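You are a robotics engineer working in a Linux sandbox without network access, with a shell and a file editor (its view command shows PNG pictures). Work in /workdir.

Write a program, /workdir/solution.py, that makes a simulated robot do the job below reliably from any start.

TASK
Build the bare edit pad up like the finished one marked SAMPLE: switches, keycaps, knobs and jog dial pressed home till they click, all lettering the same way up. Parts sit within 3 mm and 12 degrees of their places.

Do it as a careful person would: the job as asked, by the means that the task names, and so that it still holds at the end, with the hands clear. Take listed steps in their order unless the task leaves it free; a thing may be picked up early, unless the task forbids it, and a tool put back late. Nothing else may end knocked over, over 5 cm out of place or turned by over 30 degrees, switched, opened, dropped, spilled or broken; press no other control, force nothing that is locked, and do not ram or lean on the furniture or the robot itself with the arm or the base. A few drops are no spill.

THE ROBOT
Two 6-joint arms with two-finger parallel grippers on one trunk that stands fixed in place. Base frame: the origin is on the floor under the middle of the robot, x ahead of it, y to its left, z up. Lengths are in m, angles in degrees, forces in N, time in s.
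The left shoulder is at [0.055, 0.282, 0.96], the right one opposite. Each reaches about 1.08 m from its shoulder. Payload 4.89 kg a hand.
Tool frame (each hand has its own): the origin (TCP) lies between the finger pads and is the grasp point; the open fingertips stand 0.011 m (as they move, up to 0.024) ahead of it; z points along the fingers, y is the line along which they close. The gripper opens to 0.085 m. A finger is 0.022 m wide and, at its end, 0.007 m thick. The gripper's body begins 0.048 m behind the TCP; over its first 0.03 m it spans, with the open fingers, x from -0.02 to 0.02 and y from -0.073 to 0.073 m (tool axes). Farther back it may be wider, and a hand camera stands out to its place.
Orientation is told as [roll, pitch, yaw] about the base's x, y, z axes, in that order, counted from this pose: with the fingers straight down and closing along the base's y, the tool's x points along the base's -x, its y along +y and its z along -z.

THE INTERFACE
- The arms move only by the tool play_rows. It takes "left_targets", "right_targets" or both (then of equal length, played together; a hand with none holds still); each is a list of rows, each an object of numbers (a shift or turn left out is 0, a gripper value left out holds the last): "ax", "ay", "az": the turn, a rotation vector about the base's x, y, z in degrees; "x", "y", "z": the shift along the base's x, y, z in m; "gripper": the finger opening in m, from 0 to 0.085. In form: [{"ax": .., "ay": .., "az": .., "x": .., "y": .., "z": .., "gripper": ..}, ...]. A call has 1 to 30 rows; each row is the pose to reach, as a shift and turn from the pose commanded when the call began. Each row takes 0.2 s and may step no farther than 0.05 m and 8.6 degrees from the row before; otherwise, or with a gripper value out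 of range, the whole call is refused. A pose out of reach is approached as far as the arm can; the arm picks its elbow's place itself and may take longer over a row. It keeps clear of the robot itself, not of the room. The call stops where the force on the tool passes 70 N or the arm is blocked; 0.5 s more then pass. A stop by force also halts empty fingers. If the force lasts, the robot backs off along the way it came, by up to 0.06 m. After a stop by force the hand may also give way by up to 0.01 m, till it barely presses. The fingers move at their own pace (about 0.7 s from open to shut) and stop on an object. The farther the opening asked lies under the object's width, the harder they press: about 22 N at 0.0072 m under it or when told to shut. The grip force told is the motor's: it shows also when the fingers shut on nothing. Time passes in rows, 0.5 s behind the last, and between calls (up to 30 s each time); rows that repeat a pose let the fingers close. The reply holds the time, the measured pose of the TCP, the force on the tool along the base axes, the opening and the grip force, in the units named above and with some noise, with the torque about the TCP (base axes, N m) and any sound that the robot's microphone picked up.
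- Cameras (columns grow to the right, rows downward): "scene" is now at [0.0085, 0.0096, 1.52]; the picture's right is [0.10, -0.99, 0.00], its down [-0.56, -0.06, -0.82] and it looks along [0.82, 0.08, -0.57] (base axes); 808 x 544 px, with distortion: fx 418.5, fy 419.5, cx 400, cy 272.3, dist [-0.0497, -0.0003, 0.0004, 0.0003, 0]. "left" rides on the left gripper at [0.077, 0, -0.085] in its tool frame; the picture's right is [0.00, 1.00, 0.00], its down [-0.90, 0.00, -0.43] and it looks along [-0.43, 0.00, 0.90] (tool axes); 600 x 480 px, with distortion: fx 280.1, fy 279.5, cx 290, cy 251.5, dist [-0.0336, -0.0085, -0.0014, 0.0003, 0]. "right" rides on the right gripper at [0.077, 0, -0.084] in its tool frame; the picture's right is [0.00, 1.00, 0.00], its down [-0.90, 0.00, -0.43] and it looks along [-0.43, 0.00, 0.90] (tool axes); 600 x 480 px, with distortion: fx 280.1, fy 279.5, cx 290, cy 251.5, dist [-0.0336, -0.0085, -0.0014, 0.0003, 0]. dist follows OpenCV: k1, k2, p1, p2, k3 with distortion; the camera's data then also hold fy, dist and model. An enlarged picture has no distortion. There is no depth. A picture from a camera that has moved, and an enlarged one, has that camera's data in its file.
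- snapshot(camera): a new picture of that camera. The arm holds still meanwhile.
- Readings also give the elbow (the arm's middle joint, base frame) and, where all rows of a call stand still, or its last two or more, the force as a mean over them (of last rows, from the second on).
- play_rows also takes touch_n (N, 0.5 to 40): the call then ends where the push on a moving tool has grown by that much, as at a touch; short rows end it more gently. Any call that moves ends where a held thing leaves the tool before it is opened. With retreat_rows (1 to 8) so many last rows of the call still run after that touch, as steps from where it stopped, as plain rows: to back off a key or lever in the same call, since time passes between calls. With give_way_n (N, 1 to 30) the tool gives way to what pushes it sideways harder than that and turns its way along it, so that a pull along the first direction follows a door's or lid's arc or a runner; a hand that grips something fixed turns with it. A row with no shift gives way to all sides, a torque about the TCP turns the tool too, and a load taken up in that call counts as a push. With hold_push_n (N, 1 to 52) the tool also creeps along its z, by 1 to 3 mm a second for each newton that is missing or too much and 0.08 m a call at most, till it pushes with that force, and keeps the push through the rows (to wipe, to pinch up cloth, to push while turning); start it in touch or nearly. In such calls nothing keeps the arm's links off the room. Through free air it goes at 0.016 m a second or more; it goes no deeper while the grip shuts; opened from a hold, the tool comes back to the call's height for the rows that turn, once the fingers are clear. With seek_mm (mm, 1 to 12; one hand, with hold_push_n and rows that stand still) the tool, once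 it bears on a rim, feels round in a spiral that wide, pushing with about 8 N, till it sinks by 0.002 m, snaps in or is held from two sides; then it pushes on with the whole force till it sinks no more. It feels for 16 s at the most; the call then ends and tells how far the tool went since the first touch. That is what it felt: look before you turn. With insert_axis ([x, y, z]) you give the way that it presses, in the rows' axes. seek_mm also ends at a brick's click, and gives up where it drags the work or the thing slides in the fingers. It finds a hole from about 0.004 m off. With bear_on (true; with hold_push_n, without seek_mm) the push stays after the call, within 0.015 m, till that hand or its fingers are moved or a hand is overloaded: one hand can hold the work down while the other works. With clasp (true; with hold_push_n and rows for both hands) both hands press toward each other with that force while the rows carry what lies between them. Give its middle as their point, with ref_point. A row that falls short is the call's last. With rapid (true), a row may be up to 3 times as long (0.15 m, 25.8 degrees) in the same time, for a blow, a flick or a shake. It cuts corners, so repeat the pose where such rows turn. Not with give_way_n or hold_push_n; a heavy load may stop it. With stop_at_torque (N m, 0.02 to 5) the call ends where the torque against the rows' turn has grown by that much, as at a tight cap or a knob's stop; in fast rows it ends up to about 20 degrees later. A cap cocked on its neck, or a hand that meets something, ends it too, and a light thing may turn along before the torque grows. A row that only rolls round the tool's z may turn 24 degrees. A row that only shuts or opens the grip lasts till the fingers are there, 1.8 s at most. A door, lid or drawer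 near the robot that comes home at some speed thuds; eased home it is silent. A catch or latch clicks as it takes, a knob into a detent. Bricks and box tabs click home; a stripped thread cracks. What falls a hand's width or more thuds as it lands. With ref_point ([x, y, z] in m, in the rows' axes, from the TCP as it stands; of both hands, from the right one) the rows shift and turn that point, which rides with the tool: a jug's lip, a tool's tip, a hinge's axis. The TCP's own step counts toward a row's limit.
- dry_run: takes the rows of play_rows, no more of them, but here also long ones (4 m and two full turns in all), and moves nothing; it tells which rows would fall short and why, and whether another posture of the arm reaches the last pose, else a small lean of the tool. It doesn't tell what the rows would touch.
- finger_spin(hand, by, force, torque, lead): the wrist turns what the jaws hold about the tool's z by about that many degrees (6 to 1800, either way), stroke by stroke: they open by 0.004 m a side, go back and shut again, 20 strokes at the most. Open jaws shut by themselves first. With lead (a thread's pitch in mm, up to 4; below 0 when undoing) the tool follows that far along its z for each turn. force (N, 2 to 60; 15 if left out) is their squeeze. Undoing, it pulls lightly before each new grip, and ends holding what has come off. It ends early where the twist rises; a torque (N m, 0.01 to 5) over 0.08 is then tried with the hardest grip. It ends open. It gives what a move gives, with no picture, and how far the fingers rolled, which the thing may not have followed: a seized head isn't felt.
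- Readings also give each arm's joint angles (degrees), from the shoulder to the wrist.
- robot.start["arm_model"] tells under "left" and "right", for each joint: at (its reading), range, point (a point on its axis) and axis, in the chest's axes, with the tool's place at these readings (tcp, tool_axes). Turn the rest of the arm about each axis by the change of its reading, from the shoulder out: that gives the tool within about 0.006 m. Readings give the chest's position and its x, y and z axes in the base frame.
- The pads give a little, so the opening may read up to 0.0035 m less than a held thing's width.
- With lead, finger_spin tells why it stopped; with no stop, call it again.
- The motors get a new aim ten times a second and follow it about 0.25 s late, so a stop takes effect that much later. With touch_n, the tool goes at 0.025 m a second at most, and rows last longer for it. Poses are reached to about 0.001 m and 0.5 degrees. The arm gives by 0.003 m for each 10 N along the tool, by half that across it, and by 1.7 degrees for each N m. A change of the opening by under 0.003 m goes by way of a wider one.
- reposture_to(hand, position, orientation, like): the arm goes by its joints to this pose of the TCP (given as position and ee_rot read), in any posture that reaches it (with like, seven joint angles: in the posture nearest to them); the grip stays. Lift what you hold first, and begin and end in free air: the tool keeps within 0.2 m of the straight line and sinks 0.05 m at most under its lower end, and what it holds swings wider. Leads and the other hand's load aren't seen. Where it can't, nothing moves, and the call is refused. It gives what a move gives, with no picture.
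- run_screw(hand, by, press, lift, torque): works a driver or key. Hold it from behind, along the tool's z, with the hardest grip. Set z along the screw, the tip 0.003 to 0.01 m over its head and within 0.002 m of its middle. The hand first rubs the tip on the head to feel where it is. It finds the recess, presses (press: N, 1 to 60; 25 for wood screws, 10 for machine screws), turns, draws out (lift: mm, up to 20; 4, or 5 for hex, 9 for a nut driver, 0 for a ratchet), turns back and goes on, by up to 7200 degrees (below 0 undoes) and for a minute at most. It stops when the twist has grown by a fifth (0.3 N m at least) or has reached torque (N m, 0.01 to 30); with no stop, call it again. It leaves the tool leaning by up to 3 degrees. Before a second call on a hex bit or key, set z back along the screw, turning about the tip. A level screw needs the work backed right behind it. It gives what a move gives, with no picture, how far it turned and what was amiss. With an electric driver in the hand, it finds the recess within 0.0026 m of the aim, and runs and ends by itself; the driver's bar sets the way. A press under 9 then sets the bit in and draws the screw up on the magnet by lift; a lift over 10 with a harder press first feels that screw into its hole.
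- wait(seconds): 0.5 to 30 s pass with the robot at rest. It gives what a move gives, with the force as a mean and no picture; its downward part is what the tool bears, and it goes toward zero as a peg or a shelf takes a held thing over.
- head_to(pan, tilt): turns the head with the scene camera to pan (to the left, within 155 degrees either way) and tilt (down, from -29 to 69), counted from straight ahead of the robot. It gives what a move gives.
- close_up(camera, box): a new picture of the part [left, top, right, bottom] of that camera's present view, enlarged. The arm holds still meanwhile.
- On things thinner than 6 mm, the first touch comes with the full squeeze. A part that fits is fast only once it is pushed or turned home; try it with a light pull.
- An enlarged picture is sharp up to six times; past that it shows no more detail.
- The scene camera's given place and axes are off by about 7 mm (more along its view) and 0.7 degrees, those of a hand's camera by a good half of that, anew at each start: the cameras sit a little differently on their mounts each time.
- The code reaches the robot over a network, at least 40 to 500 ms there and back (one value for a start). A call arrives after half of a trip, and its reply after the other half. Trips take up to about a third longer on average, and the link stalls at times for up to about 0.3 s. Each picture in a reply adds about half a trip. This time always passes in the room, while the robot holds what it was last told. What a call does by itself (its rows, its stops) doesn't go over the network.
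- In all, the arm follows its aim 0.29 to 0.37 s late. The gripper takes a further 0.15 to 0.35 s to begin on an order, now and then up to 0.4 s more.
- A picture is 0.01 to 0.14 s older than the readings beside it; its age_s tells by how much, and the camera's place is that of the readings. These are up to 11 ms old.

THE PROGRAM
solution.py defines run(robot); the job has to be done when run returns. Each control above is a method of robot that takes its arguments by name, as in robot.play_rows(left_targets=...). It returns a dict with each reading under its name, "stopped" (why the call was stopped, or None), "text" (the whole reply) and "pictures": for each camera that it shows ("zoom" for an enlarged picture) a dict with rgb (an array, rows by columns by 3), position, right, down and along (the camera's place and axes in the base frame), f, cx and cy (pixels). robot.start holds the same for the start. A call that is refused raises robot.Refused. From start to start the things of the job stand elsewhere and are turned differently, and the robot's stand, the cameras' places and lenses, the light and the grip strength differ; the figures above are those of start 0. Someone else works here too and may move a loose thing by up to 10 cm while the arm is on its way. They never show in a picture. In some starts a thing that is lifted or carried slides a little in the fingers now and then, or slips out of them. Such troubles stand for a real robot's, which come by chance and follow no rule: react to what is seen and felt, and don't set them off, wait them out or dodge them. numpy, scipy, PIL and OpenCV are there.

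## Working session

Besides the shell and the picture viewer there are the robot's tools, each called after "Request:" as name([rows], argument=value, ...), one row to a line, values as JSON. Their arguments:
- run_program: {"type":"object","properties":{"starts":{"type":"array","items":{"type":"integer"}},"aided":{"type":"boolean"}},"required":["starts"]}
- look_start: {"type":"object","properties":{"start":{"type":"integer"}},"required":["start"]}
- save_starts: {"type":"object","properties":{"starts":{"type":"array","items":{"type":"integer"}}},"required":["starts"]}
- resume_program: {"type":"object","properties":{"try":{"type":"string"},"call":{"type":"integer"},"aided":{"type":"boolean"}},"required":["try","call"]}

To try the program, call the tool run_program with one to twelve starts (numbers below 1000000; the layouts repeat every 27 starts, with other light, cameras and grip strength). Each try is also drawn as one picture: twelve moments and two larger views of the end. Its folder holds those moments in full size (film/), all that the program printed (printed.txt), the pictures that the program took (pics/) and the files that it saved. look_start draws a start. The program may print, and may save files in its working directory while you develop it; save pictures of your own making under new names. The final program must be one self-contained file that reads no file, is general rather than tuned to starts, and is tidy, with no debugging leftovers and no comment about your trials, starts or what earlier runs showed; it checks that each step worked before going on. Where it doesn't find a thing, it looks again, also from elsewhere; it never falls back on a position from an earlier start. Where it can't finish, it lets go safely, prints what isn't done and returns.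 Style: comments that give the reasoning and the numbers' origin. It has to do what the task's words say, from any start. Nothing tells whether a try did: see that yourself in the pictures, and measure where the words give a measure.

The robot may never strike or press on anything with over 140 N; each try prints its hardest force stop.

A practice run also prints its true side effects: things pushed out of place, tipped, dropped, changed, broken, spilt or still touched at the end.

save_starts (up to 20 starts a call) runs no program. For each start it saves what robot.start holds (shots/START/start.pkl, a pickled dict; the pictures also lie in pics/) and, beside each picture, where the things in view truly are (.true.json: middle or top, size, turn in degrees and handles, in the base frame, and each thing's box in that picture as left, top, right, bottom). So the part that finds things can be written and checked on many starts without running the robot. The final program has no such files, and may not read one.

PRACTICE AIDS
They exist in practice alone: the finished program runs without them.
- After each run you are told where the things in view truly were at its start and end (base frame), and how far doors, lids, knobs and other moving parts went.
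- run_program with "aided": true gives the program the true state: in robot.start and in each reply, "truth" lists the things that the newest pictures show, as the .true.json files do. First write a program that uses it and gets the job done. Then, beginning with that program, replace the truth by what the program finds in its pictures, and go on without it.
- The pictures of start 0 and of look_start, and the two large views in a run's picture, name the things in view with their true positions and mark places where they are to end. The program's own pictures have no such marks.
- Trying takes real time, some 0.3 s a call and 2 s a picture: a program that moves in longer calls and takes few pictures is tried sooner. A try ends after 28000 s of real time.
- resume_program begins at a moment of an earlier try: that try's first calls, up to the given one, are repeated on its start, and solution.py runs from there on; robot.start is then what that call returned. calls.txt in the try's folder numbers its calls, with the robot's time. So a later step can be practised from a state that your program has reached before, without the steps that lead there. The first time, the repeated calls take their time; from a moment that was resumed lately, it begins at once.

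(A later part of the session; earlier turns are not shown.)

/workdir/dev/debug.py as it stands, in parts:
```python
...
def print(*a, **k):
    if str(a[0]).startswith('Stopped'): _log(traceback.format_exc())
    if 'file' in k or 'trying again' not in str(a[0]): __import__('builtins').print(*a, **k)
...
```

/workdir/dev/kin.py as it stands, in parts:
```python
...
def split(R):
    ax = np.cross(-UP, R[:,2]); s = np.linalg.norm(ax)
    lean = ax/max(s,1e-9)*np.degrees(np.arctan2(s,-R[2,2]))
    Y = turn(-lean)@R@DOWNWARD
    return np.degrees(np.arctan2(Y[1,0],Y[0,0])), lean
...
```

```bash
cd /workdir && cat src/j_plan.py src/i_arm.py
```

```text
# ----------------------------------------------------------------------------
# Choosing grasps, and places to look from. Costs have no unit; as a yardstick,
# setting a part down to grasp it anew costs DETOUR. So a slight drawback is
# weighted at under 1, and what would likely spoil the grasp at over 3.
# ----------------------------------------------------------------------------

DETOUR, HOPELESS = 3.0, 100.0
HOVER = 35 * MM           # from here the camera sees past the fingers what lies under them
OPENING = 7 * MM          # the fingers open by this much more than the part is wide
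TIP_CLEARANCE = 1.5 * MM  # over the ground; poses are reached to about 1 mm


def feasible(cost, plan):
    if not np.isfinite(cost):
        raise Mishap("the hand can't get there")
    return plan


def clash(arm, relief, poses, gap, margin=0.0):
    """A cost for how far the hand would reach into things at each pose. It starts gently, and
    only a deep clash rules a pose out, because the relief is but a limit to what may be there."""
    fingers, rest = (apply_each(poses, points) for points in hand_points(gap))
    # A near miss counts for about a third of a hit.
    tips = sum(weight * ramp(relief.depths(fingers, widening) + margin, 0, 5 * MM)
               for widening, weight in ((0, 80), (2, 30)))
    bulk = sum(weight * ramp(relief.depths(rest, widening) + margin, -8 * MM, 25 * MM)
               for widening, weight in ((2, 9), (10, 3)))
    wrist = 30 * ramp(relief.depths(arm.wrist_points(poses), 10) + margin, -15 * MM, 15 * MM)
    cost = tips.mean(-1) + sum(part.max(-1) + 6 * part.mean(-1) for part in (bulk, wrist))
    return np.where(cost < 35, cost + cost ** 2 / 20, np.inf)


def working_cost(arm, relief, poses, width):
    """The cost of coming straight down to each pose to grip or let go of a part."""
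    cost = arm.effort(poses) + arm.effort(pose_of(UP * (HOVER + 5 * MM)) @ poses)
    possible = np.isfinite(cost)
    cost[possible] += clash(arm, relief, poses[possible], width + OPENING)
    return cost


def within_finger(points, tip, axes):
    """How far points lie inside the outline of a finger's pad."""
    across, _, behind = ((tip - points) @ axes).T
    return np.minimum(behind, FINGER_HALF_WIDTH - abs(across))


def finger_holds(kind, lean, clearances, shifts):
    """(cost, tool's pose in the part's frame) for a hand that leans about the line
    along which it closes, with the fingers off the middle by each shift (mm). They cover
    as much of the flank as they can, yet keep each (tilt of the part, ground clearance)."""
    axes = turn(Y * lean) @ DOWNWARD
    across, _, ahead = axes.T
    half, foot, top = kind.flank
    flank = lattice(np.linspace(-half, half, 13), [0], np.linspace(foot, top, 9)) * MM
    grounds = [(turn(Y * tilt)[2], clearance) for tilt, clearance in clearances]
    for shift in shifts:
        tip = flank.mean(0) + shift * MM * across
        spares = [(tip @ up - FINGER_HALF_WIDTH * abs(across @ up)
                   - (kind.shape.corners @ up).min() - clearance) / -(ahead @ up)
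                  for up, clearance in grounds]
        tip = tip + min(*spares, 12 * MM) * ahead
        cover = ramp(within_finger(flank, tip, axes), 0, 1 * MM).mean()
        if cover > 0.1:
            yield (np.interp(cover, [0.1, 0.55], [9, 0]) + (shift / 6) ** 2,
                   pose_of(tip - fingertip(kind.width) * ahead, axes))


@dataclass(eq=False)
class Grasp:
    cost: float                # of the hold itself, and the least that is to come after it
    arm: Arm
    hold: np.ndarray           # the tool's pose in the part's frame
    lying: np.ndarray = None   # how the part is to lie on a spot; None if it goes to its seat
    outlook: np.ndarray = 0.0  # for each spot, the added cost of going on from there


@dataclass
class Drag:
    """The shut fingertips bear on a part and draw it out of a tight or distant place."""
    arm: Arm
    hold: np.ndarray           # the tool's pose in the part's frame
    way: np.ndarray


def seat_poses(pad, seat):
    return np.array([pad @ pose_of(seat.foot, turn(UP * angle))
                     for angle in range(0, 360, seat.kind.symmetry)])


def best_target(kind, grasp, relief, targets, start):
    """The tool's pose that puts a held part into the cheapest of its possible poses; gives
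    (cost, pose). Rolling the wrist from the tool's pose `start` only breaks ties."""
    poses = targets @ grasp.hold
    costs = (working_cost(grasp.arm, relief, poses, kind.width) + grasp.outlook
             + grasp.arm.rolling(poses, start) / 500 + 2 * norm((poses - start)[:, :3, 3]))
    return costs.min(), poses[costs.argmin()]


class GraspPlanner:
    """Finds the grasp that brings a part to its seat, or else to one of the `spots`
    (level poses on the desk), where it can be grasped better. `failed` are poses of
    the tool at which getting hold of a part has gone wrong."""

    def __init__(self, arms, relief, kind, spots, failed):
        self.arms, self.relief, self.kind = arms, relief, kind
        self.spots, self.failed = spots, failed
        self.setting_down = {}  # its cost for each grasp, worked out when needed

    def choose(self, pose, targets):
        """A Grasp or a Drag for the part at `pose`; `targets` are its poses in the seat."""
        seating = self.seating(targets)
        options = seating if tilt_of(pose) < UPRIGHT else []
        if seating and len(self.spots):
            upright = self.outlook(seating, np.eye(4))
            options = options + self.righting(pose, upright)
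            if tilt_of(pose) > 60:  # it may have to be laid on its side elsewhere first
                side = self.kind.shape.resting(turn(Y * 90))
                options += self.turning(pose, min(tilt_of(pose), 100),
                                        self.outlook(self.righting(side, upright), side))
        options.sort(key=lambda grasp: grasp.cost)
        plans = [self.cheapest(options, pose)]
        if options and plans[0][0] > options[0].cost + 2 * DETOUR:
            plans += self.dragging(options, pose)
        return feasible(*min(plans, key=lambda pair: pair[0]))

    def seating(self, targets):
        """The ways to hold a part that can press it home."""
        kind, options = self.kind, []
        # A switch sinks into the pad, and the fingers must stay above that.
        clearance = max(TIP_CLEARANCE, 1.2 * MM - kind.home)
        spins = np.array([spun(np.eye(4), angle) for angle in range(0, 360, kind.grip_step)])
        for lean, arm in itertools.product(range(-36, 37, 3), self.arms):
            for cost, hold in finger_holds(kind, lean, [(0, clearance)], range(-4, 5, 2)):
                costs = working_cost(arm, self.relief, targets[0] @ spins @ hold, kind.width)
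                if kind.symmetry == kind.grip_step:
                    costs[:] = costs.min()
                costs += cost + (lean / kind.easy_lean) ** 2
                options += [Grasp(each, arm, spin @ hold)
                            for each, spin in zip(costs, spins) if np.isfinite(each)]
        return options

    def outlook(self, options, lying):
        """For each spot, the cost of going on by one of the options if the part lay there."""
        costs = [np.full(len(self.spots), HOPELESS)]
        for arm in self.arms:
            for grasp in sorted((g for g in options if g.arm is arm), key=lambda g: g.cost)[:16]:
                poses = self.spots @ lying @ grasp.hold
                costs.append(grasp.cost + working_cost(arm, self.relief, poses, self.kind.width))
        return np.min(costs, axis=0)

    def righting(self, pose, outlook):
        """The ways to set a part down upright, or so nearly that it settles on its foot."""
        return [grasp for share in (0, 0.5, 1)
                for grasp in self.turning(pose, share * self.kind.settling, outlook + 2 * share)]

    def turning(self, pose, final_tilt, outlook):
        """The ways to turn a part about the line between the fingers and set it down."""
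        kind, options = self.kind, []
        least, outlook = outlook.min(), outlook - outlook.min()
        for angle, slant in itertools.product(range(0, 360, max(kind.grip_step, 30)),
                                              range(-60, 61, 5)):
            frame = spun(np.eye(4), angle)
            up = (pose @ frame)[2, :3]
            tilt = np.degrees(np.arctan2(-up[0], up[2]))
            left, lean = np.copysign(final_tilt, tilt), slant - tilt
            if abs(lean + left) > 60 or abs(up[1]) > 0.7 or abs(left) > abs(tilt) + 3:
                continue
            axes = turn(frame[:3, 1] * left)
            if final_tilt > 45:  # the outlook holds for a part whose top points along the spot's x
                axes = turn(-UP * heading(axes[:, 2])) @ axes
            lying = kind.shape.resting(axes)
            # The fingers may end a little under the part, which then has that far to fall.
            clearances = [(tilt, TIP_CLEARANCE), (left, -2 * MM)]
            for cost, hold in finger_holds(kind, lean, clearances, range(-8, 9, 2)):
                fingers = apply(lying @ frame @ hold, hand_points(kind.width)[0])
                fall = max(TIP_CLEARANCE - fingers[:, 2].min(), 0)
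                cost += (DETOUR + least + fall / (4 * MM) + (up[1] / 0.15) ** 2
                         + (slant ** 2 + (lean + left) ** 2) / 40 ** 2)
                options += [Grasp(cost, arm, frame @ hold, shifted(lying, UP * fall), outlook)
                            for arm in self.arms]
        return options

    def repetition(self, poses):
        """A cost for coming down in a way that has already failed."""
        costs = np.zeros(len(poses))
        for tool in self.failed:
            apart = norm((poses - tool) @ [0, 0, fingertip(0), 1])
            _, closing, ahead = abs((poses * tool)[:, :3, :3].sum(1)).T
            costs += 12 * ramp(apart, 20 * MM, 0) * ramp(closing, 0.8, 1) * ramp(ahead, 0.7, 1)
        return costs

    def gripping(self, options, pose):
        """Each option's cost, together with that of gripping the part at `pose`."""
        starts = pose @ np.reshape([grasp.hold for grasp in options], (-1, 4, 4))
        costs = self.repetition(starts) + [grasp.cost for grasp in options]
        for arm in self.arms:
            these = np.array([grasp.arm is arm for grasp in options], bool)
            costs[these] += (working_cost(arm, self.relief, starts[these], self.kind.width)
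                             + norm((starts[these] - arm.aim)[:, :3, 3])
                             + abs(arm.posture(starts[these])[1]) / 1000)
        return costs

    def cheapest(self, options, pose):
        """The best option, with the cost of setting the part down; gives (cost, grasp)."""
        costs, best = self.gripping(options, pose), (np.inf, None)
        for number in np.argsort(costs):
            cost, grasp = costs[number], options[number]
            if cost >= best[0]:
                break
            if grasp.lying is not None and grasp not in self.setting_down:
                self.setting_down[grasp], _ = best_target(
                    self.kind, grasp, self.relief, self.spots @ grasp.lying, pose @ grasp.hold)
            cost += self.setting_down.get(grasp, 0)
            if cost < best[0]:
                best = cost, grasp
        return best

    def dragging(self, options, pose):
        """(cost, Drag) for straight ways, each with the cost of the grasp at its end."""
        corners = apply(pose, self.kind.shape.corners)
        top = corners[corners[:, 2] > corners[:, 2].max() - 0.8 * MM].mean(0)
        sequels = options[:100] + options[100::len(options) // 300 + 1]
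        bearings = [(arm, *pressing_pose(arm, self.relief, top, 30, self.repetition))
                    for arm in self.arms]
        for angle, length in lattice(range(0, 360, 30), (15, 30, 48)):
            way = turn(UP * angle) @ X * length * MM
            stations = np.linspace(0, way, 6)[1:]
            blocked = ramp(self.relief.depths(corners + stations[:, None]), 2 * MM, 8 * MM)
            onward = (min(self.cheapest(sequels, shifted(pose, way))[0], HOPELESS)
                      + 60 * blocked.mean(1).max() + length / 40 + 2 * DETOUR)
            if self.relief.inland(top + way) > 20 * MM:
                for arm, cost, tool in bearings:
                    poses = np.array([shifted(tool, station) for station in stations])
                    cost += (arm.effort(poses) + clash(arm, self.relief, poses, 0)).max()
                    yield cost + onward, Drag(arm, inverse(pose) @ tool, way)


def pressing_pose(arm, relief, point, easy_lean=10, extra_cost=lambda poses: 0):
    """The best pose for the shut fingertips to bear on a point; gives (cost, pose).
    Where the hand has to lean, they bear with their lower edge."""
    yaws, leans = lattice(range(0, 360, 15), range(-45, 46, 5)).T
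    axes = turn(np.outer(yaws, UP)) @ turn(np.outer(leans, Y)) @ DOWNWARD
    edge = -np.sign(leans)[:, None] * (FINGER_HALF_WIDTH - 1 * MM)
    poses = poses_of(point - edge * axes[..., 0] - fingertip(0) * axes[..., 2], axes)
    costs = (arm.effort(poses) + arm.effort(pose_of(UP * HOVER) @ poses) + (leans / easy_lean) ** 2
             + clash(arm, relief, poses, 0, margin=-1 * MM) + arm.rolling(poses, arm.aim) / 300
             + extra_cost(poses))
    return costs.min(), poses[costs.argmin()]


def viewpoint(arm, relief, point, distance, other_eyes=(), wish=None, along=None):
    """A pose from which the hand's camera sees a point well above the fingers, from
    another side than `other_eyes` and partly `along` an axis; gives (cost, pose). `wish`
    is a yaw and lean to keep near; without it the view is steep and the turn small."""
    outward = unit((point - arm.base) * [1, 1, 0])
    camera = arm.camera.mount[:3, 3]
    sight = unit(np.array([-0.28, 0, 1]))  # in the tool's frame; the fingers begin at -0.55
    yaws, leans, swings, farther = lattice(range(-150, 151, 25), range(-10, 51, 10),
                                           (-15, 0, 15), (1, 1.2, 1.45, 1.8)).T
    axes = (turn(np.outer(leans, np.cross(outward, UP)) + np.outer(swings, outward))
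            @ turn(np.outer(yaws + heading(outward), UP)) @ DOWNWARD)
    rays = axes @ sight
    poses = poses_of(point - rays * (distance * farther)[:, None] - axes @ camera, axes)
    costs = arm.effort(poses) + clash(arm, relief, poses, 0.06, margin=20 * MM) + 3 * (farther - 1)
    on_ray = point - rays[:, None] * np.arange(0.04, 0.16, 0.01)[:, None]
    costs += 3 * (relief.depths(on_ray) > 0).any(1)
    costs[relief.read(relief.unknown, apply_each(poses, hand_points(0.06)[1])).any(1)] = np.inf
    if wish:
        costs += ((yaws - wish[0]) / 40) ** 2 + ((leans - wish[1]) / 20) ** 2 + (swings / 20) ** 2
    else:
        costs += (6 * (1 + rays[:, 2]) + arm.rolling(poses, arm.aim) / 150
                  + (leans ** 2 + swings ** 2) / 50 ** 2)
    if along is not None:
        costs += 10 * ramp(abs(rays @ along), 0.5, 0.1)
    for eye in other_eyes:
        costs += 4 * ramp(norm(rays - unit(point - eye)), 0.45, 0.1)
    return costs.min(), poses[costs.argmin()]


# ----------------------------------------------------------------------------
# The robot's cameras and arms
# ----------------------------------------------------------------------------

class Mishap(Exception):
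    """A step didn't work out; the caller looks again and tries anew."""


class Camera:
    def __init__(self, robot, name):
        self.robot, self.name = robot, name
        self.mount_error = np.eye(4)
        self.wood = None
        self.frame = View(robot.start["pictures"][name])  # a whole picture, to aim close-ups

    def view_of(self, picture):
        return View(picture, self.mount_error, self.wood)

    def get_ready(self):
        self.frame.pose = self.frame.given @ self.mount_error

    def snapshot(self):
        self.get_ready()
        self.frame = self.view_of(self.robot.snapshot(camera=self.name)["pictures"][self.name])
        return self.frame

    def close_up(self, point, width):
        """An enlarged picture that is about `width` wide at the point."""
        self.get_ready()
        size = self.frame.size
        # Enlarging it more than six times would show no more detail.
        half = size * np.clip(width * self.frame.scale_at(point) / size[0], 1 / 6, 0.95) / 2
        middle = np.clip(self.frame.project(point), half, size - half)
        box = np.r_[middle - half, middle + half].round(1).tolist()
        return self.view_of(self.robot.close_up(camera=self.name, box=box)["pictures"]["zoom"])


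class HandCamera(Camera):
    def __init__(self, robot, arm):
        super().__init__(robot, arm.side)
        self.arm = arm
        self.mount = inverse(arm.tool) @ self.frame.given

    def view_of(self, picture):
        # A picture's own position carries an offset in the base frame that no mount
        # error can stand for, so the place is taken from the tool's reading.
        axes = np.column_stack([picture[k] for k in ("right", "down", "along")])
        place = self.arm.tool[:3, 3] - axes @ inverse(self.mount)[:3, 3]
        return View({**picture, "position": place}, self.mount_error, self.wood,
                    [apply(self.arm.tool, corners) for corners in hand_screens(self.arm.gap)])

    def get_ready(self):
        self.arm.come_to_rest()
        self.frame.pose = self.arm.tool @ self.mount @ self.mount_error


FINGER_HALF_WIDTH = 11 * MM


def fingertip(gap):
    """How far the fingertips stand ahead of the TCP; they swing forward as they shut."""
    return np.interp(gap / MM, [16, 30, 45, 60, 85], [24, 23.4, 21.7, 19.1, 11]) * MM


def both_sides(points, gap):
    """Points given in mm from the middle of one finger's inner tip edge, for both
    fingers and in the tool's frame."""
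    points = points * MM + [0, gap / 2, fingertip(gap)]
    return [points, points * [1, -1, 1]]


def hand_screens(gap):
    """The corners of the fingers, knuckles and palm, which hide things from the camera."""
    return (both_sides(lattice([-12, 12], [0, 15], [0.5, -45]), gap)
            + both_sides(np.vstack([lattice([-21, 21], [0, 36], [-40]),
                                    lattice([-21, 21], [0, 66], [-95])]), gap)
            + [lattice([-38, 38], [-45, 45], [-85, -62]) * MM])


@lru_cache
def hand_points(gap):
    """Points on the fingers; and, farther apart, on knuckles, body, camera and the
    box opposite it. What the data sheet leaves out was measured in pictures of the hand."""
    across = np.linspace(-11, 11, 5)
    fingers = np.vstack([lattice(across, [0, 7], [0]), lattice(across, [0, 13], [-7, -20, -35])])
    rims = [np.column_stack([radius * np.cos(np.arange(10) * np.pi / 5),
                             radius * np.sin(np.arange(10) * np.pi / 5), np.full(10, z)]) * MM
            for radius, z in ((39, -95), (39, -130), (48, -170), (60, -240))]
    rest = [*both_sides(lattice([-18, 0, 18], [14, 32], [-45, -65]), gap), *rims,
            lattice([-18, 18], [-66, -48, 48, 66], [-68]) * MM,
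            lattice([-57, 58, 77, 97], [-17, 17], [-80, -110]) * MM]
    return np.vstack(both_sides(fingers, gap)), np.vstack(rest)


class Arm:
    # From the arm model: the wrist's bend lies 0.242 m behind the TCP, 0.1 m from
    # the forearm's end and 0.134 m beside the arm's plane. Upper arm and forearm
    # stretch to 0.817 m and the wrist rolls by 175 degrees; both keep a reserve.
    HAND, LINK, BESIDE, STRETCH, ROLL = 0.242, 0.1, 0.134, 0.808, 168
    HOUSING = 0.08 * unit(lattice([-1, 0, 1], [-1, 0, 1], [-0.8]))  # a joint's underside
    ROW_SHIFT, ROW_TURN, ROWS = 0.045, 8.0, 30  # just within the limits of play_rows

    def __init__(self, robot, side):
        self.robot, self.side = robot, side
        self.base = np.add(robot.start["chest position"],
                           robot.start["arm_model"][side]["point"][0])
        self.outward = np.sign(self.base[1])
        # Beside the trunk it is out of the head camera's view and the other arm's way.
        self.parking = pose_of(self.base + [0.36, 0.14 * self.outward, 0.06], DOWNWARD)
        self.note(robot.start)
        self.aim = self.tool
        self.at_rest = True

    def note(self, reply):
        rotation = Rotation.from_euler("xyz", reply[self.side + "_ee_rot"], degrees=True)
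        self.tool = pose_of(reply[self.side + "_position"], rotation.as_matrix() @ DOWNWARD)
        self.gap = reply[self.side + "_finger_gap"]
        return reply

    def come_to_rest(self):
        """The arm follows up to 0.37 s late, and a picture may be 0.14 s old."""
        if not self.at_rest:
            self.note(self.robot.wait(seconds=0.5))
            self.at_rest = True

    def linkage(self, poses):
        """The wrist's three joints at poses of the tool, from the forearm's end outward."""
        ahead = poses[..., :3, 2]
        bend = poses[..., :3, 3] - self.HAND * ahead
        x, y, _ = (bend - self.base).T
        beside = -self.outward * self.BESIDE
        pan = (np.arctan2(y, x) - np.arcsin(np.clip(beside / np.hypot(x, y), -1, 1)))[..., None]
        sideways = np.cos(pan) * Y - np.sin(pan) * X
        middle = bend - self.LINK * unit(np.cross(ahead, sideways))
        return middle - beside * sideways, middle, bend

    def posture(self, poses):
        """How far the arm is stretched, and the wrist's roll."""
        end, middle, bend = self.linkage(poses)
        link = np.einsum("...i,...ij->...j", middle - bend, poses[..., :3, :3])
        return norm(end - self.base), np.degrees(np.arctan2(link[..., 1], link[..., 0]))

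    def wrist_points(self, poses):
        """Points under the first two joints, which come down low when the hand leans far."""
        return np.concatenate([joint[..., None, :] + self.HOUSING
                               for joint in self.linkage(poses)[:2]], axis=-2)

    def rolling(self, poses, start):
        return abs(self.posture(poses)[1] - self.posture(start)[1])

    def effort(self, poses):
        """A cost for each pose: endless out of reach, and rising near the limits."""
        stretch, roll = self.posture(poses)
        cost = ramp(stretch, self.STRETCH - 0.02, self.STRETCH) + ramp(abs(roll), 150, self.ROLL)
        return np.where((stretch < self.STRETCH) & (abs(roll) < self.ROLL), 0.5 * cost, np.inf)

    def way_between(self, start, goal, pace=1):
        """Poses one row apart. The hand goes round the way that its wrist allows."""
        ends = []
        for pose in (start, goal):
            ahead = pose[:3, 2]
            lean = unit(np.cross(-UP, ahead)) * angle_between(-UP, ahead)
            yaw = heading(-turn(-lean) @ pose[:3, 0])
            roll = self.posture(pose)[1]
            ends.append(np.r_[pose[:3, 3], lean, roll + wrap(yaw - roll)])
        span = ends[1] - ends[0]
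        turning = norm(span[3:6]) + abs(span[6])
        rows = int(max(norm(span[:3]) / (pace * self.ROW_SHIFT), turning / self.ROW_TURN)) + 1
        return [pose_of(e[:3], turn(e[3:6]) @ turn(UP * e[6]) @ DOWNWARD)
                for e in np.linspace(*ends, rows + 1)[1:]]

    def drawn_in(self, pose):
        """The pose, moved toward the shoulder as far as it takes to reach it."""
        inward = unit((self.base - pose[:3, 3]) * [1, 1, 0])
        for _ in range(40):
            if self.posture(pose)[0] <= self.STRETCH:
                break
            pose = shifted(pose, 5 * MM * inward)
        return pose

    def play(self, poses, gap=None, **options):
        """Plays poses as rows; gives the last reply. It ends where a call is stopped."""
        for first in range(0, len(poses), self.ROWS):
            batch = poses[first:first + self.ROWS]
            rows = [dict(zip(("x", "y", "z", "ax", "ay", "az"),
                             np.r_[pose[:3, 3] - self.aim[:3, 3],
                                   turn_of(pose[:3, :3] @ self.aim[:3, :3].T)].tolist()),
                         **({} if gap is None else {"gripper": float(gap)}))
                    for pose in batch]
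            try:
                reply = self.note(self.robot.play_rows(**{self.side + "_targets": rows}, **options))
            except self.robot.Refused as refusal:
                raise Mishap("the move was refused: %s" % refusal) from None
            self.at_rest = False
            if reply["stopped"] or norm(self.tool[:3, 3] - batch[-1][:3, 3]) > 15 * MM:
                self.aim = self.tool
                break
            self.aim = batch[-1]
        return reply

    def move(self, goal, gap=None, **options):
        return self.play(self.way_between(self.aim, goal), gap, **options)

    def push(self, poses, force, **options):
        """Plays poses while pushing straight down."""
        reply = self.play(poses, hold_push_n=force, insert_axis=[0, 0, -1], **options)
        self.aim = self.tool
        return reply

    def rise(self, height):
        return self.move(self.drawn_in(shifted(self.aim, UP * height)))

    def settle(self, goal):
        """Friction leaves the arm a few mm short of its aim; this makes up for it.
        Each move also scatters by some 0.4 mm, which is not worth chasing."""
        for _ in range(3):
            error = (goal - self.tool)[:3, 3]
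            if norm(error * [1, 1, 0.7]) < 0.65 * MM:
                break
            self.aim = shifted(goal, -0.7 * error)
            if self.move(goal)["stopped"]:
                raise Mishap("the arm was stopped")
        self.aim = goal

    def set_gap(self, gap):
        """Rows that only move the fingers last till these are there."""
        return self.play([self.aim] * 2, gap)
```

```bash
cd /workdir && cat dev/debug.py dev/odd.sh dev/ev.sh
```

```text
# ==== DEVELOPMENT HOOKS ====
import pickle, time, traceback
np.set_printoptions(suppress=True, precision=1, linewidth=250, legacy='1.25')
class _D: n = 0; clock = 0; views = []; bench = None; truth = None; f = None
def _log(*a):
    if _D.f is None: _D.f = open('log.txt', 'a')
    print('%4d %5.0f' % (_D.n, _D.clock), *a, file=_D.f, flush=True)
class _Proxy:
    def __init__(s, r): s.r = r; s.start = r.start; s.Refused = r.Refused
    def __getattr__(s, name):
        def call(**kw):
            _D.n += 1
            reply = getattr(s.r, name)(**kw)
            _D.clock = reply.get('clock', _D.clock); _D.reply = reply
            if name == 'snapshot' and 'truth' in reply and kw['camera'] != 'scene':
                t = reply['truth']; t = t if isinstance(t, list) else t['things']; _D.truth = _D.truth or set()
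                for x in t:
                    if any(w in x['name'] for w in ('key switch', 'keycap', 'small pad', 'jog')):
                        key = (x['name'], *np.round(np.array(x['centre']) / .003))
                        if key not in _D.truth: _D.truth.add(key); _log('      truth', x['name'], np.array(x['centre']) / MM, x.get('yaw'), x.get('tilt'))
            heard = [l for l in reply['text'].splitlines() if 'heard' in l]
            if (reply['stopped'] and 'seek_mm' not in kw) or heard: _log('   !', name, (reply['stopped'] or '')[:70], heard)
            return reply
        return call
def _p(pose): return 'None' if pose is None else '%s yaw %.1f tilt %.1f' % (pose[:3, 3] / MM, heading(pose[:3, 0]), tilt_of(pose))
def _hook(owner, name, after):
    old = getattr(owner, name) if owner else globals()[name]
    def new(*a, **k):
        t = time.process_time(); r = old(*a, **k); _D.dt = time.process_time() - t
        after(r, *a, **k); return r
    setattr(owner, name, new) if owner else globals().__setitem__(name, new)
def _view(v, cam, picture):
    v.n = _D.n; arm = getattr(cam, 'arm', None); B = getattr(_D, 'builder', None)
    _D.views.append(dict(n=_D.n, name=cam.name, pose=v.pose.copy(), wood=v.wood, focal=v.focal, centre=v.centre, dist=v.dist, tool=arm and arm.tool, gap=arm and arm.gap,
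        hold=B and B.grasp and B.grasp.hold, kind=B and B.kind and B.kind.name, pad=_D.bench and _D.bench.pad, done=_D.bench and [s.done for s in _D.bench.seats]))
_hook(Camera, 'view_of', _view); _hook(HandCamera, 'view_of', _view)
_hook(Bench, '__init__', lambda r, s, *a: setattr(_D, 'bench', s))
_hook(Builder, '__init__', lambda r, s, *a: setattr(_D, 'builder', s))
_hook(None, 'solve_mount', lambda r, s, *a: _log('mount', len(s), r[0][:3, 3] / MM, turn_of(r[0][:3, :3]), _p(r[1]), 'miss %.2f' % (r[2] / MM)))
_hook(Bench, 'read_sample', lambda r, s: _log('sample', _p(s.sample), [x.kind.name[:3] for x in s.seats[8:16]]))
_hook(Bench, 'survey', lambda r, s: _log('survey'))
_old_identify = identify
def identify(views, wanted, kinds, place, *a):
    t = time.process_time(); r = _old_identify(views, wanted, kinds, place, *a); k = r[1]
    if k is None: _log('  id', wanted.name, [v.n for v in views], place / MM, '-> none q 0.00'); return r
    _log('  id', wanted.name, [v.n for v in views], place / MM, '->', k.name, 'q %.2f' % r[0], _p(r[2]), 'cpu %.1f' % (time.process_time() - t),
         *(['%.2f' % np.mean([lettering_match(v, k, spun(r[2], a)) for v in views]) for a in range(0, 360, 90)] if k.lettering is not None else []))
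    return r
_hook(Bench, 'examine', lambda r, s, kind, place: r[1] is None and _log('  nothing', kind.name, place / MM))
def _grasp(g, s, pose, *a):
    t = pose @ g.hold; w = s.kind.width; d = isinstance(g, Drag)
    _log('  grasp', s.kind.name, g.arm.side, 'DRAG %s' % (g.way / MM) if d else 'cost %.1f ' % g.cost + ('seat' if g.lying is None else 'DESK tilt %.0f' % tilt_of(g.lying)), 'slant %.0f' % angle_between(t[:3, 2], -UP), 'lean %.0f' % angle_between(g.hold[:3, 2], -UP), 'tip', apply(g.hold, UP * fingertip(w)) / MM, 'stretch %.3f roll %.0f' % g.arm.posture(t), 'clash %.1f' % clash(g.arm, s.relief, t, 0 if d else w + OPENING), 'cpu %.1f' % _D.dt)
_hook(GraspPlanner, 'choose', _grasp)
_old_settle = Arm.settle
def _settle(s, goal, *a, **k):
    e0 = (s.tool - goal)[:3, 3] / MM; n = _D.n; r = _old_settle(s, goal, *a, **k)
    _log('    settle', e0, '->', (s.tool - goal)[:3, 3] / MM, _D.n - n, 'rot', turn_of(s.tool[:3, :3] @ goal[:3, :3].T)); _D.goal = goal; return r
Arm.settle = _settle
_hook(Builder, 'pick', lambda r, s, kind, *a: _log('  picked', kind.name, 'gap %.1f' % (s.arm.gap / MM)))
_hook(Builder, 'press', lambda r, s: _log('  press', s.kind.name, r, 'end', (s.arm.tool - shifted(_D.goal, -UP * (s.kind.stroke + 3 * MM)))[:3, 3] / MM, (_D.reply['stopped'] or '')[28:75]))
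_hook(Builder, 'push_home', lambda r, s, seat: _log('  push_home', seat.kind.name, r))
_hook(None, 'judged', lambda r, v, *a, **k: setattr(_D, 'j', (r, v[0].n)))
_hook(Builder, 'is_home', lambda r, s, seat, **k: _log('  home', seat.kind.name, r, _D.j[1], 'q %.2f' % _D.j[0][0], _p(inverse(s.bench.pad @ pose_of(seat.foot)) @ _D.j[0][2])))
_old_follow = Bench.follow_pad
def _follow(s, view, *a, **k):
    old = s.pad; t = time.process_time(); r = _old_follow(s, view, *a, **k)
    _log('    pad', view.n, r, '%.2f' % agreement(view, pad_shape(s.seats), s.pad), 'moved', (s.pad - old)[:3, 3] / MM, '%.2f' % wrap(heading(s.pad[:3, 0]) - heading(old[:3, 0])), 'cpu %.1f' % (time.process_time() - t)); return r
Bench.follow_pad = _follow
_old_hold = Builder.check_hold
def _held(s, view):
    old = s.grasp.hold
    try: _old_hold(s, view)
    finally: _log('    held', s.kind.name, view.n, *['%.2f' % agreement(view, s.kind.shape, s.arm.tool @ inverse(h)) for h in (old, s.grasp.hold)], (inverse(s.grasp.hold) - inverse(old))[:3, 3] / MM, 'gap %.1f' % (s.arm.gap / MM))
Builder.check_hold = _held
_hook(Builder, 'set_down', lambda r, s, *a: _log('  set down', r / MM))
_hook(Builder, 'fill', lambda r, s, seat, *a: _log('SEAT', s.bench.seats.index(seat), seat.kind.name, seat.done))
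_hook(Mishap, '__init__', lambda r, s, *a: _log('MISHAP', *a))
_old_play = Arm.play
def _play(s, poses, gap=None, **o):
    B = getattr(_D, 'builder', None)
    if 'truth' in s.robot.start and B and B.kind and len(poses) > 3 and not o and gap is None and norm((poses[0] - poses[-1])[:3, 3]) > .02:
        if not hasattr(_D, 'rng'): _D.rng = np.random.default_rng(int(1e4 * sum(s.robot.start['left_position']))); _D.drops = 0
        if _D.rng.random() < DROP_RATE.get(B.kind.name, DROP_RATE['cap']) and _D.drops < 6:
            _D.drops += 1; k = int(_D.rng.integers(0, len(poses) + 2))
            if k: _old_play(s, poses[:k])
            _old_play(s, (poses + poses[-1:] * 6)[k:k + 4], B.kind.width + .008); r = _old_play(s, [s.aim] * 2, 0)
            _log('FORCED DROP', B.kind.name, B.held[:3, 3] / MM); return {**r, 'stopped': 'left the tool'}
    return _old_play(s, poses, gap, **o)
Arm.play = _play
DROP_RATE = {'switch': .14, 'cap': .14, 'knob': .3, 'jog dial': .4}
def print(*a, **k):
    if str(a[0]).startswith('Stopped'): _log(traceback.format_exc())
    if 'file' in k or 'trying again' not in str(a[0]): __import__('builtins').print(*a, **k)
_run = run
def run(robot):
    t = time.time()
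    try: _run(_Proxy(robot))
    except Exception: _log(traceback.format_exc()); print(traceback.format_exc()[-600:])
    b = _D.bench
    _log('END pad', _p(b.pad), 'real %.0f cpu %.0f' % (time.time() - t, time.process_time()))
    pickle.dump(dict(views=_D.views, letters=[(s.kind.name, s.kind.lettering) for s in b.seats[8:16]], sample=b.sample, desk=b.desk and b.desk.height), open('views.pkl', 'wb'))
#!/bin/sh
# unusual events of runs
for f in /workdir/runs/$1*/log.txt; do echo "== $f  nothing: $(grep -c nothing $f) setdowns: $(grep -c 'set down' $f) surveys: $(grep -c survey $f)"; grep -E "MISHAP|False|push_home|Traceback|  ! " $f | grep -vE "it sank and bears again.*snap|the force on the tool changed" | cut -c1-${2:-150}; done
#!/bin/sh
# events of one run between two call numbers
awk -v a=${2:-0} -v b=${3:-99999} '$1>=a && $1<=b' /workdir/runs/$1/log.txt | grep -E "${4:-MISHAP|False|push_home|Traceback|FORCED|DRAG|DESK|survey}" | grep -v "didn't arrive: left" | sed 's/ cpu [0-9.]*//; s/  */ /g' | cut -c1-${5:-130}
```

```bash
cd /workdir && ls dev && ls runs/025_start149/pics | sort -n | head -20 && cat runs/025_start149/pics/$(ls runs/025_start149/pics | grep json | sort -n | sed -n 300p) | head -c 900; echo; cat > dev/mont.py <<'EOF'
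"""montage: run, from, to, [filter], [cols]"""
import sys, glob, os, cv2, numpy as np
run, a, b = sys.argv[1], int(sys.argv[2]), int(sys.argv[3])
flt = sys.argv[4] if len(sys.argv) > 4 else ''
cols = int(sys.argv[5]) if len(sys.argv) > 5 else 10
fs = sorted([f for f in glob.glob('/workdir/runs/%s/pics/*.png' % run) if a <= int(os.path.basename(f).split('_')[0]) <= b and flt in f], key=lambda f: int(os.path.basename(f).split('_')[0]))
w = 1900 // cols; h = w * 4 // 5
ims = []
for f in fs:
    im = cv2.resize(cv2.imread(f), (w, h), interpolation=cv2.INTER_AREA)
    cv2.putText(im, os.path.basename(f).split('_')[0], (2, 14), 0, .5, (255, 255, 0), 1); ims.append(im)
while len(ims) % cols: ims.append(ims[0] * 0)
cv2.imwrite('/workdir/pics/a.png', np.vstack([np.hstack(ims[i:i + cols]) for i in range(0, len(ims), cols)])); print(len(fs))
EOF
python dev/mont.py 025_start149 650 1250 zoom 12
```

```text
ba.py
base.py
build.sh
cal.pkl
cal0.pkl
debug.py
ev.sh
exp.py
exp_drag.py
exp_hand.py
kin.py
lint.py
load.py
mkset.py
mock.py
mont.py
odd.sh
reach.py
set.pkl
src_015
src_016
src_019
src_020
src_022
src_023
src_024
src_025
sub.py
t.py
tcal.py
tcls.py
tcls2.py
tcol.py
tdesk.py
tdim.py
tempty.py
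tend.py
tg.py
tid.py
tpad.py
tpad2.py
tpad3.py
trank.py
tri.py
tsam.py
tsam2.py
tstand.py
tthru.py
xa.py
xb.py
000_left.json
000_left.png
000_right.json
000_right.png
000_scene.json
000_scene.png
005_scene.json
005_scene.png
006_zoom.json
006_zoom.png
007_zoom.json
007_zoom.png
009_scene.json
009_scene.png
010_zoom.json
010_zoom.png
011_zoom.json
011_zoom.png
012_zoom.json
012_zoom.png
{"position": [0.7438, 0.0089, 0.9515], "right": [-0.4298, 0.8883, 0.1617], "down": [0.7614, 0.2604, 0.5936], "along": [0.4852, 0.3782, -0.7883], "f": 280.1, "cx": 290.0, "cy": 251.5, "fy": 279.5, "dist": [-0.0336, -0.0085, -0.0014, 0.0003, 0], "model": "radial", "age_s": 0.028}
97
```

View /workdir/pics/a.png

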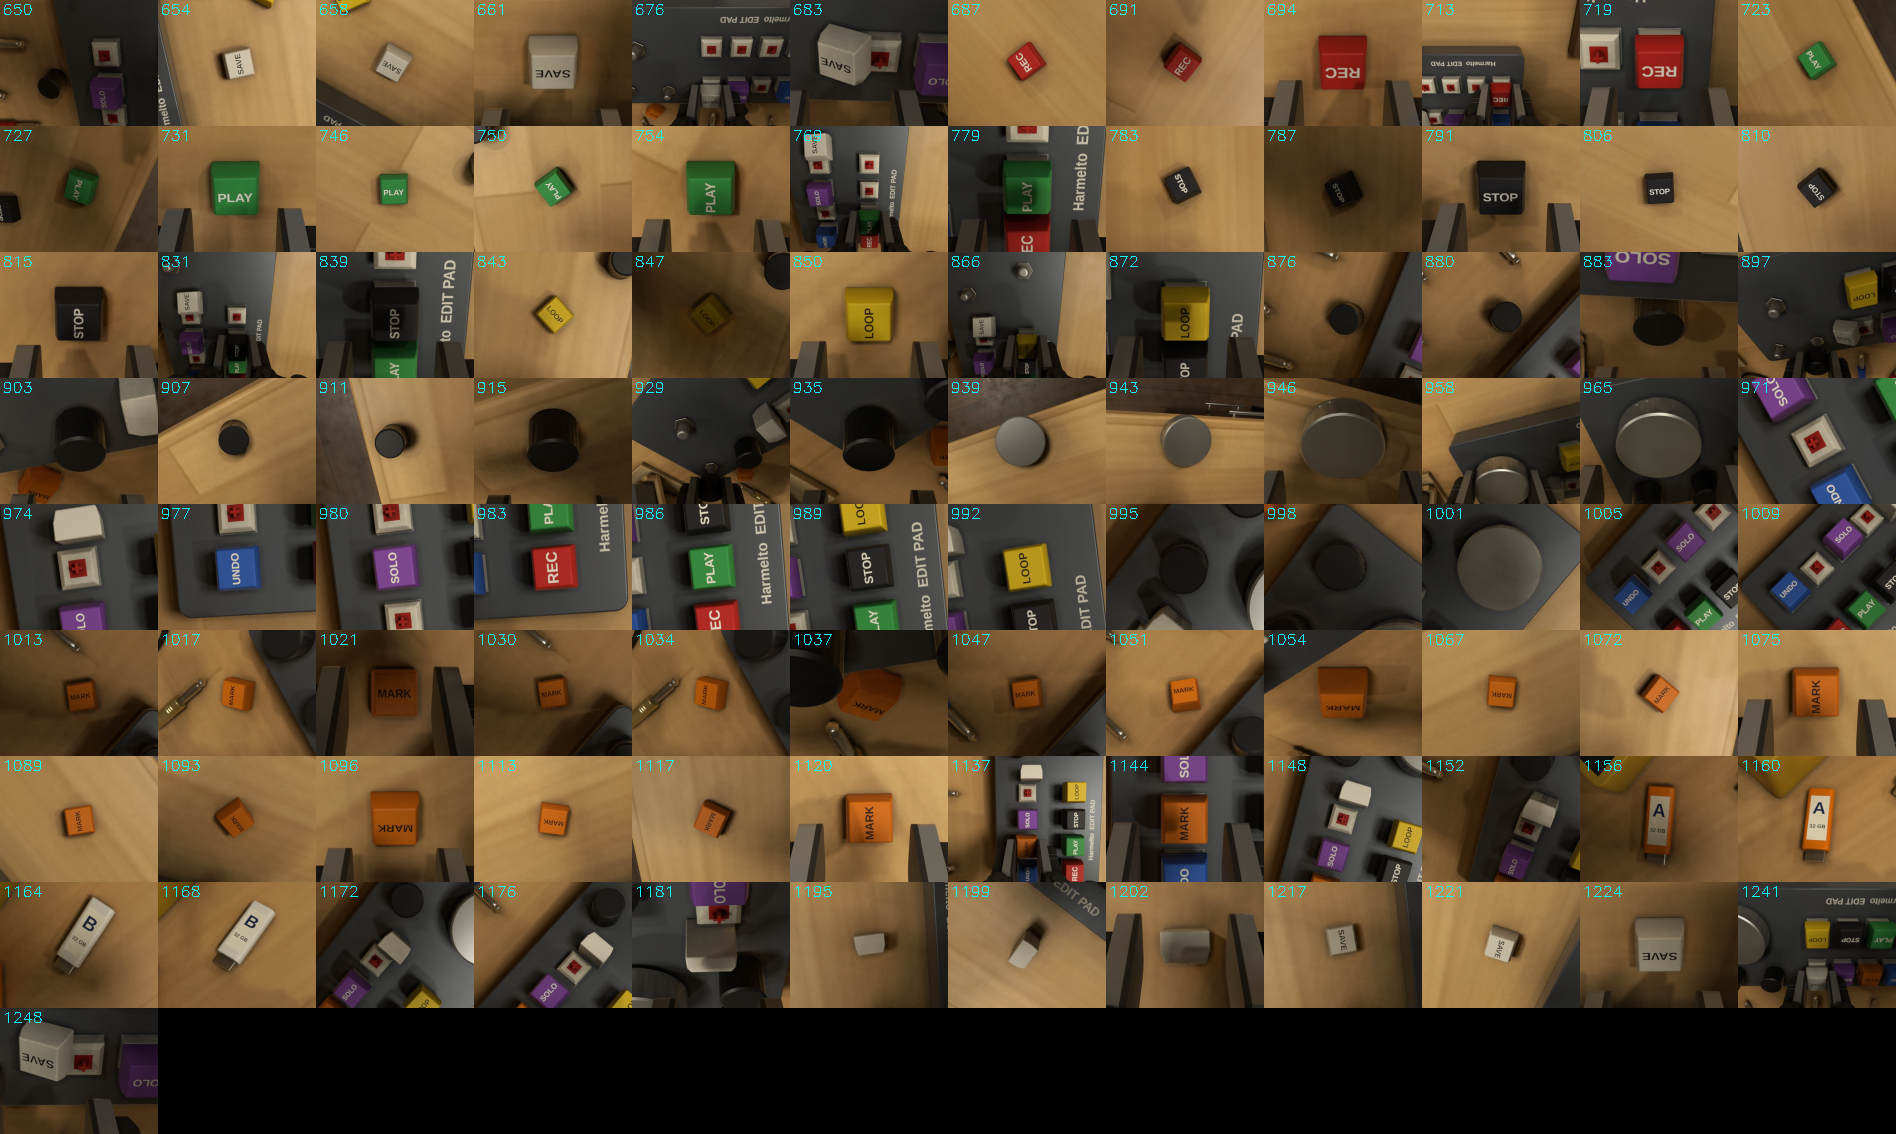

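```bash
cd /workdir && python dev/mont.py 025_start149 560 690 zoom 6
```

```text
18
```

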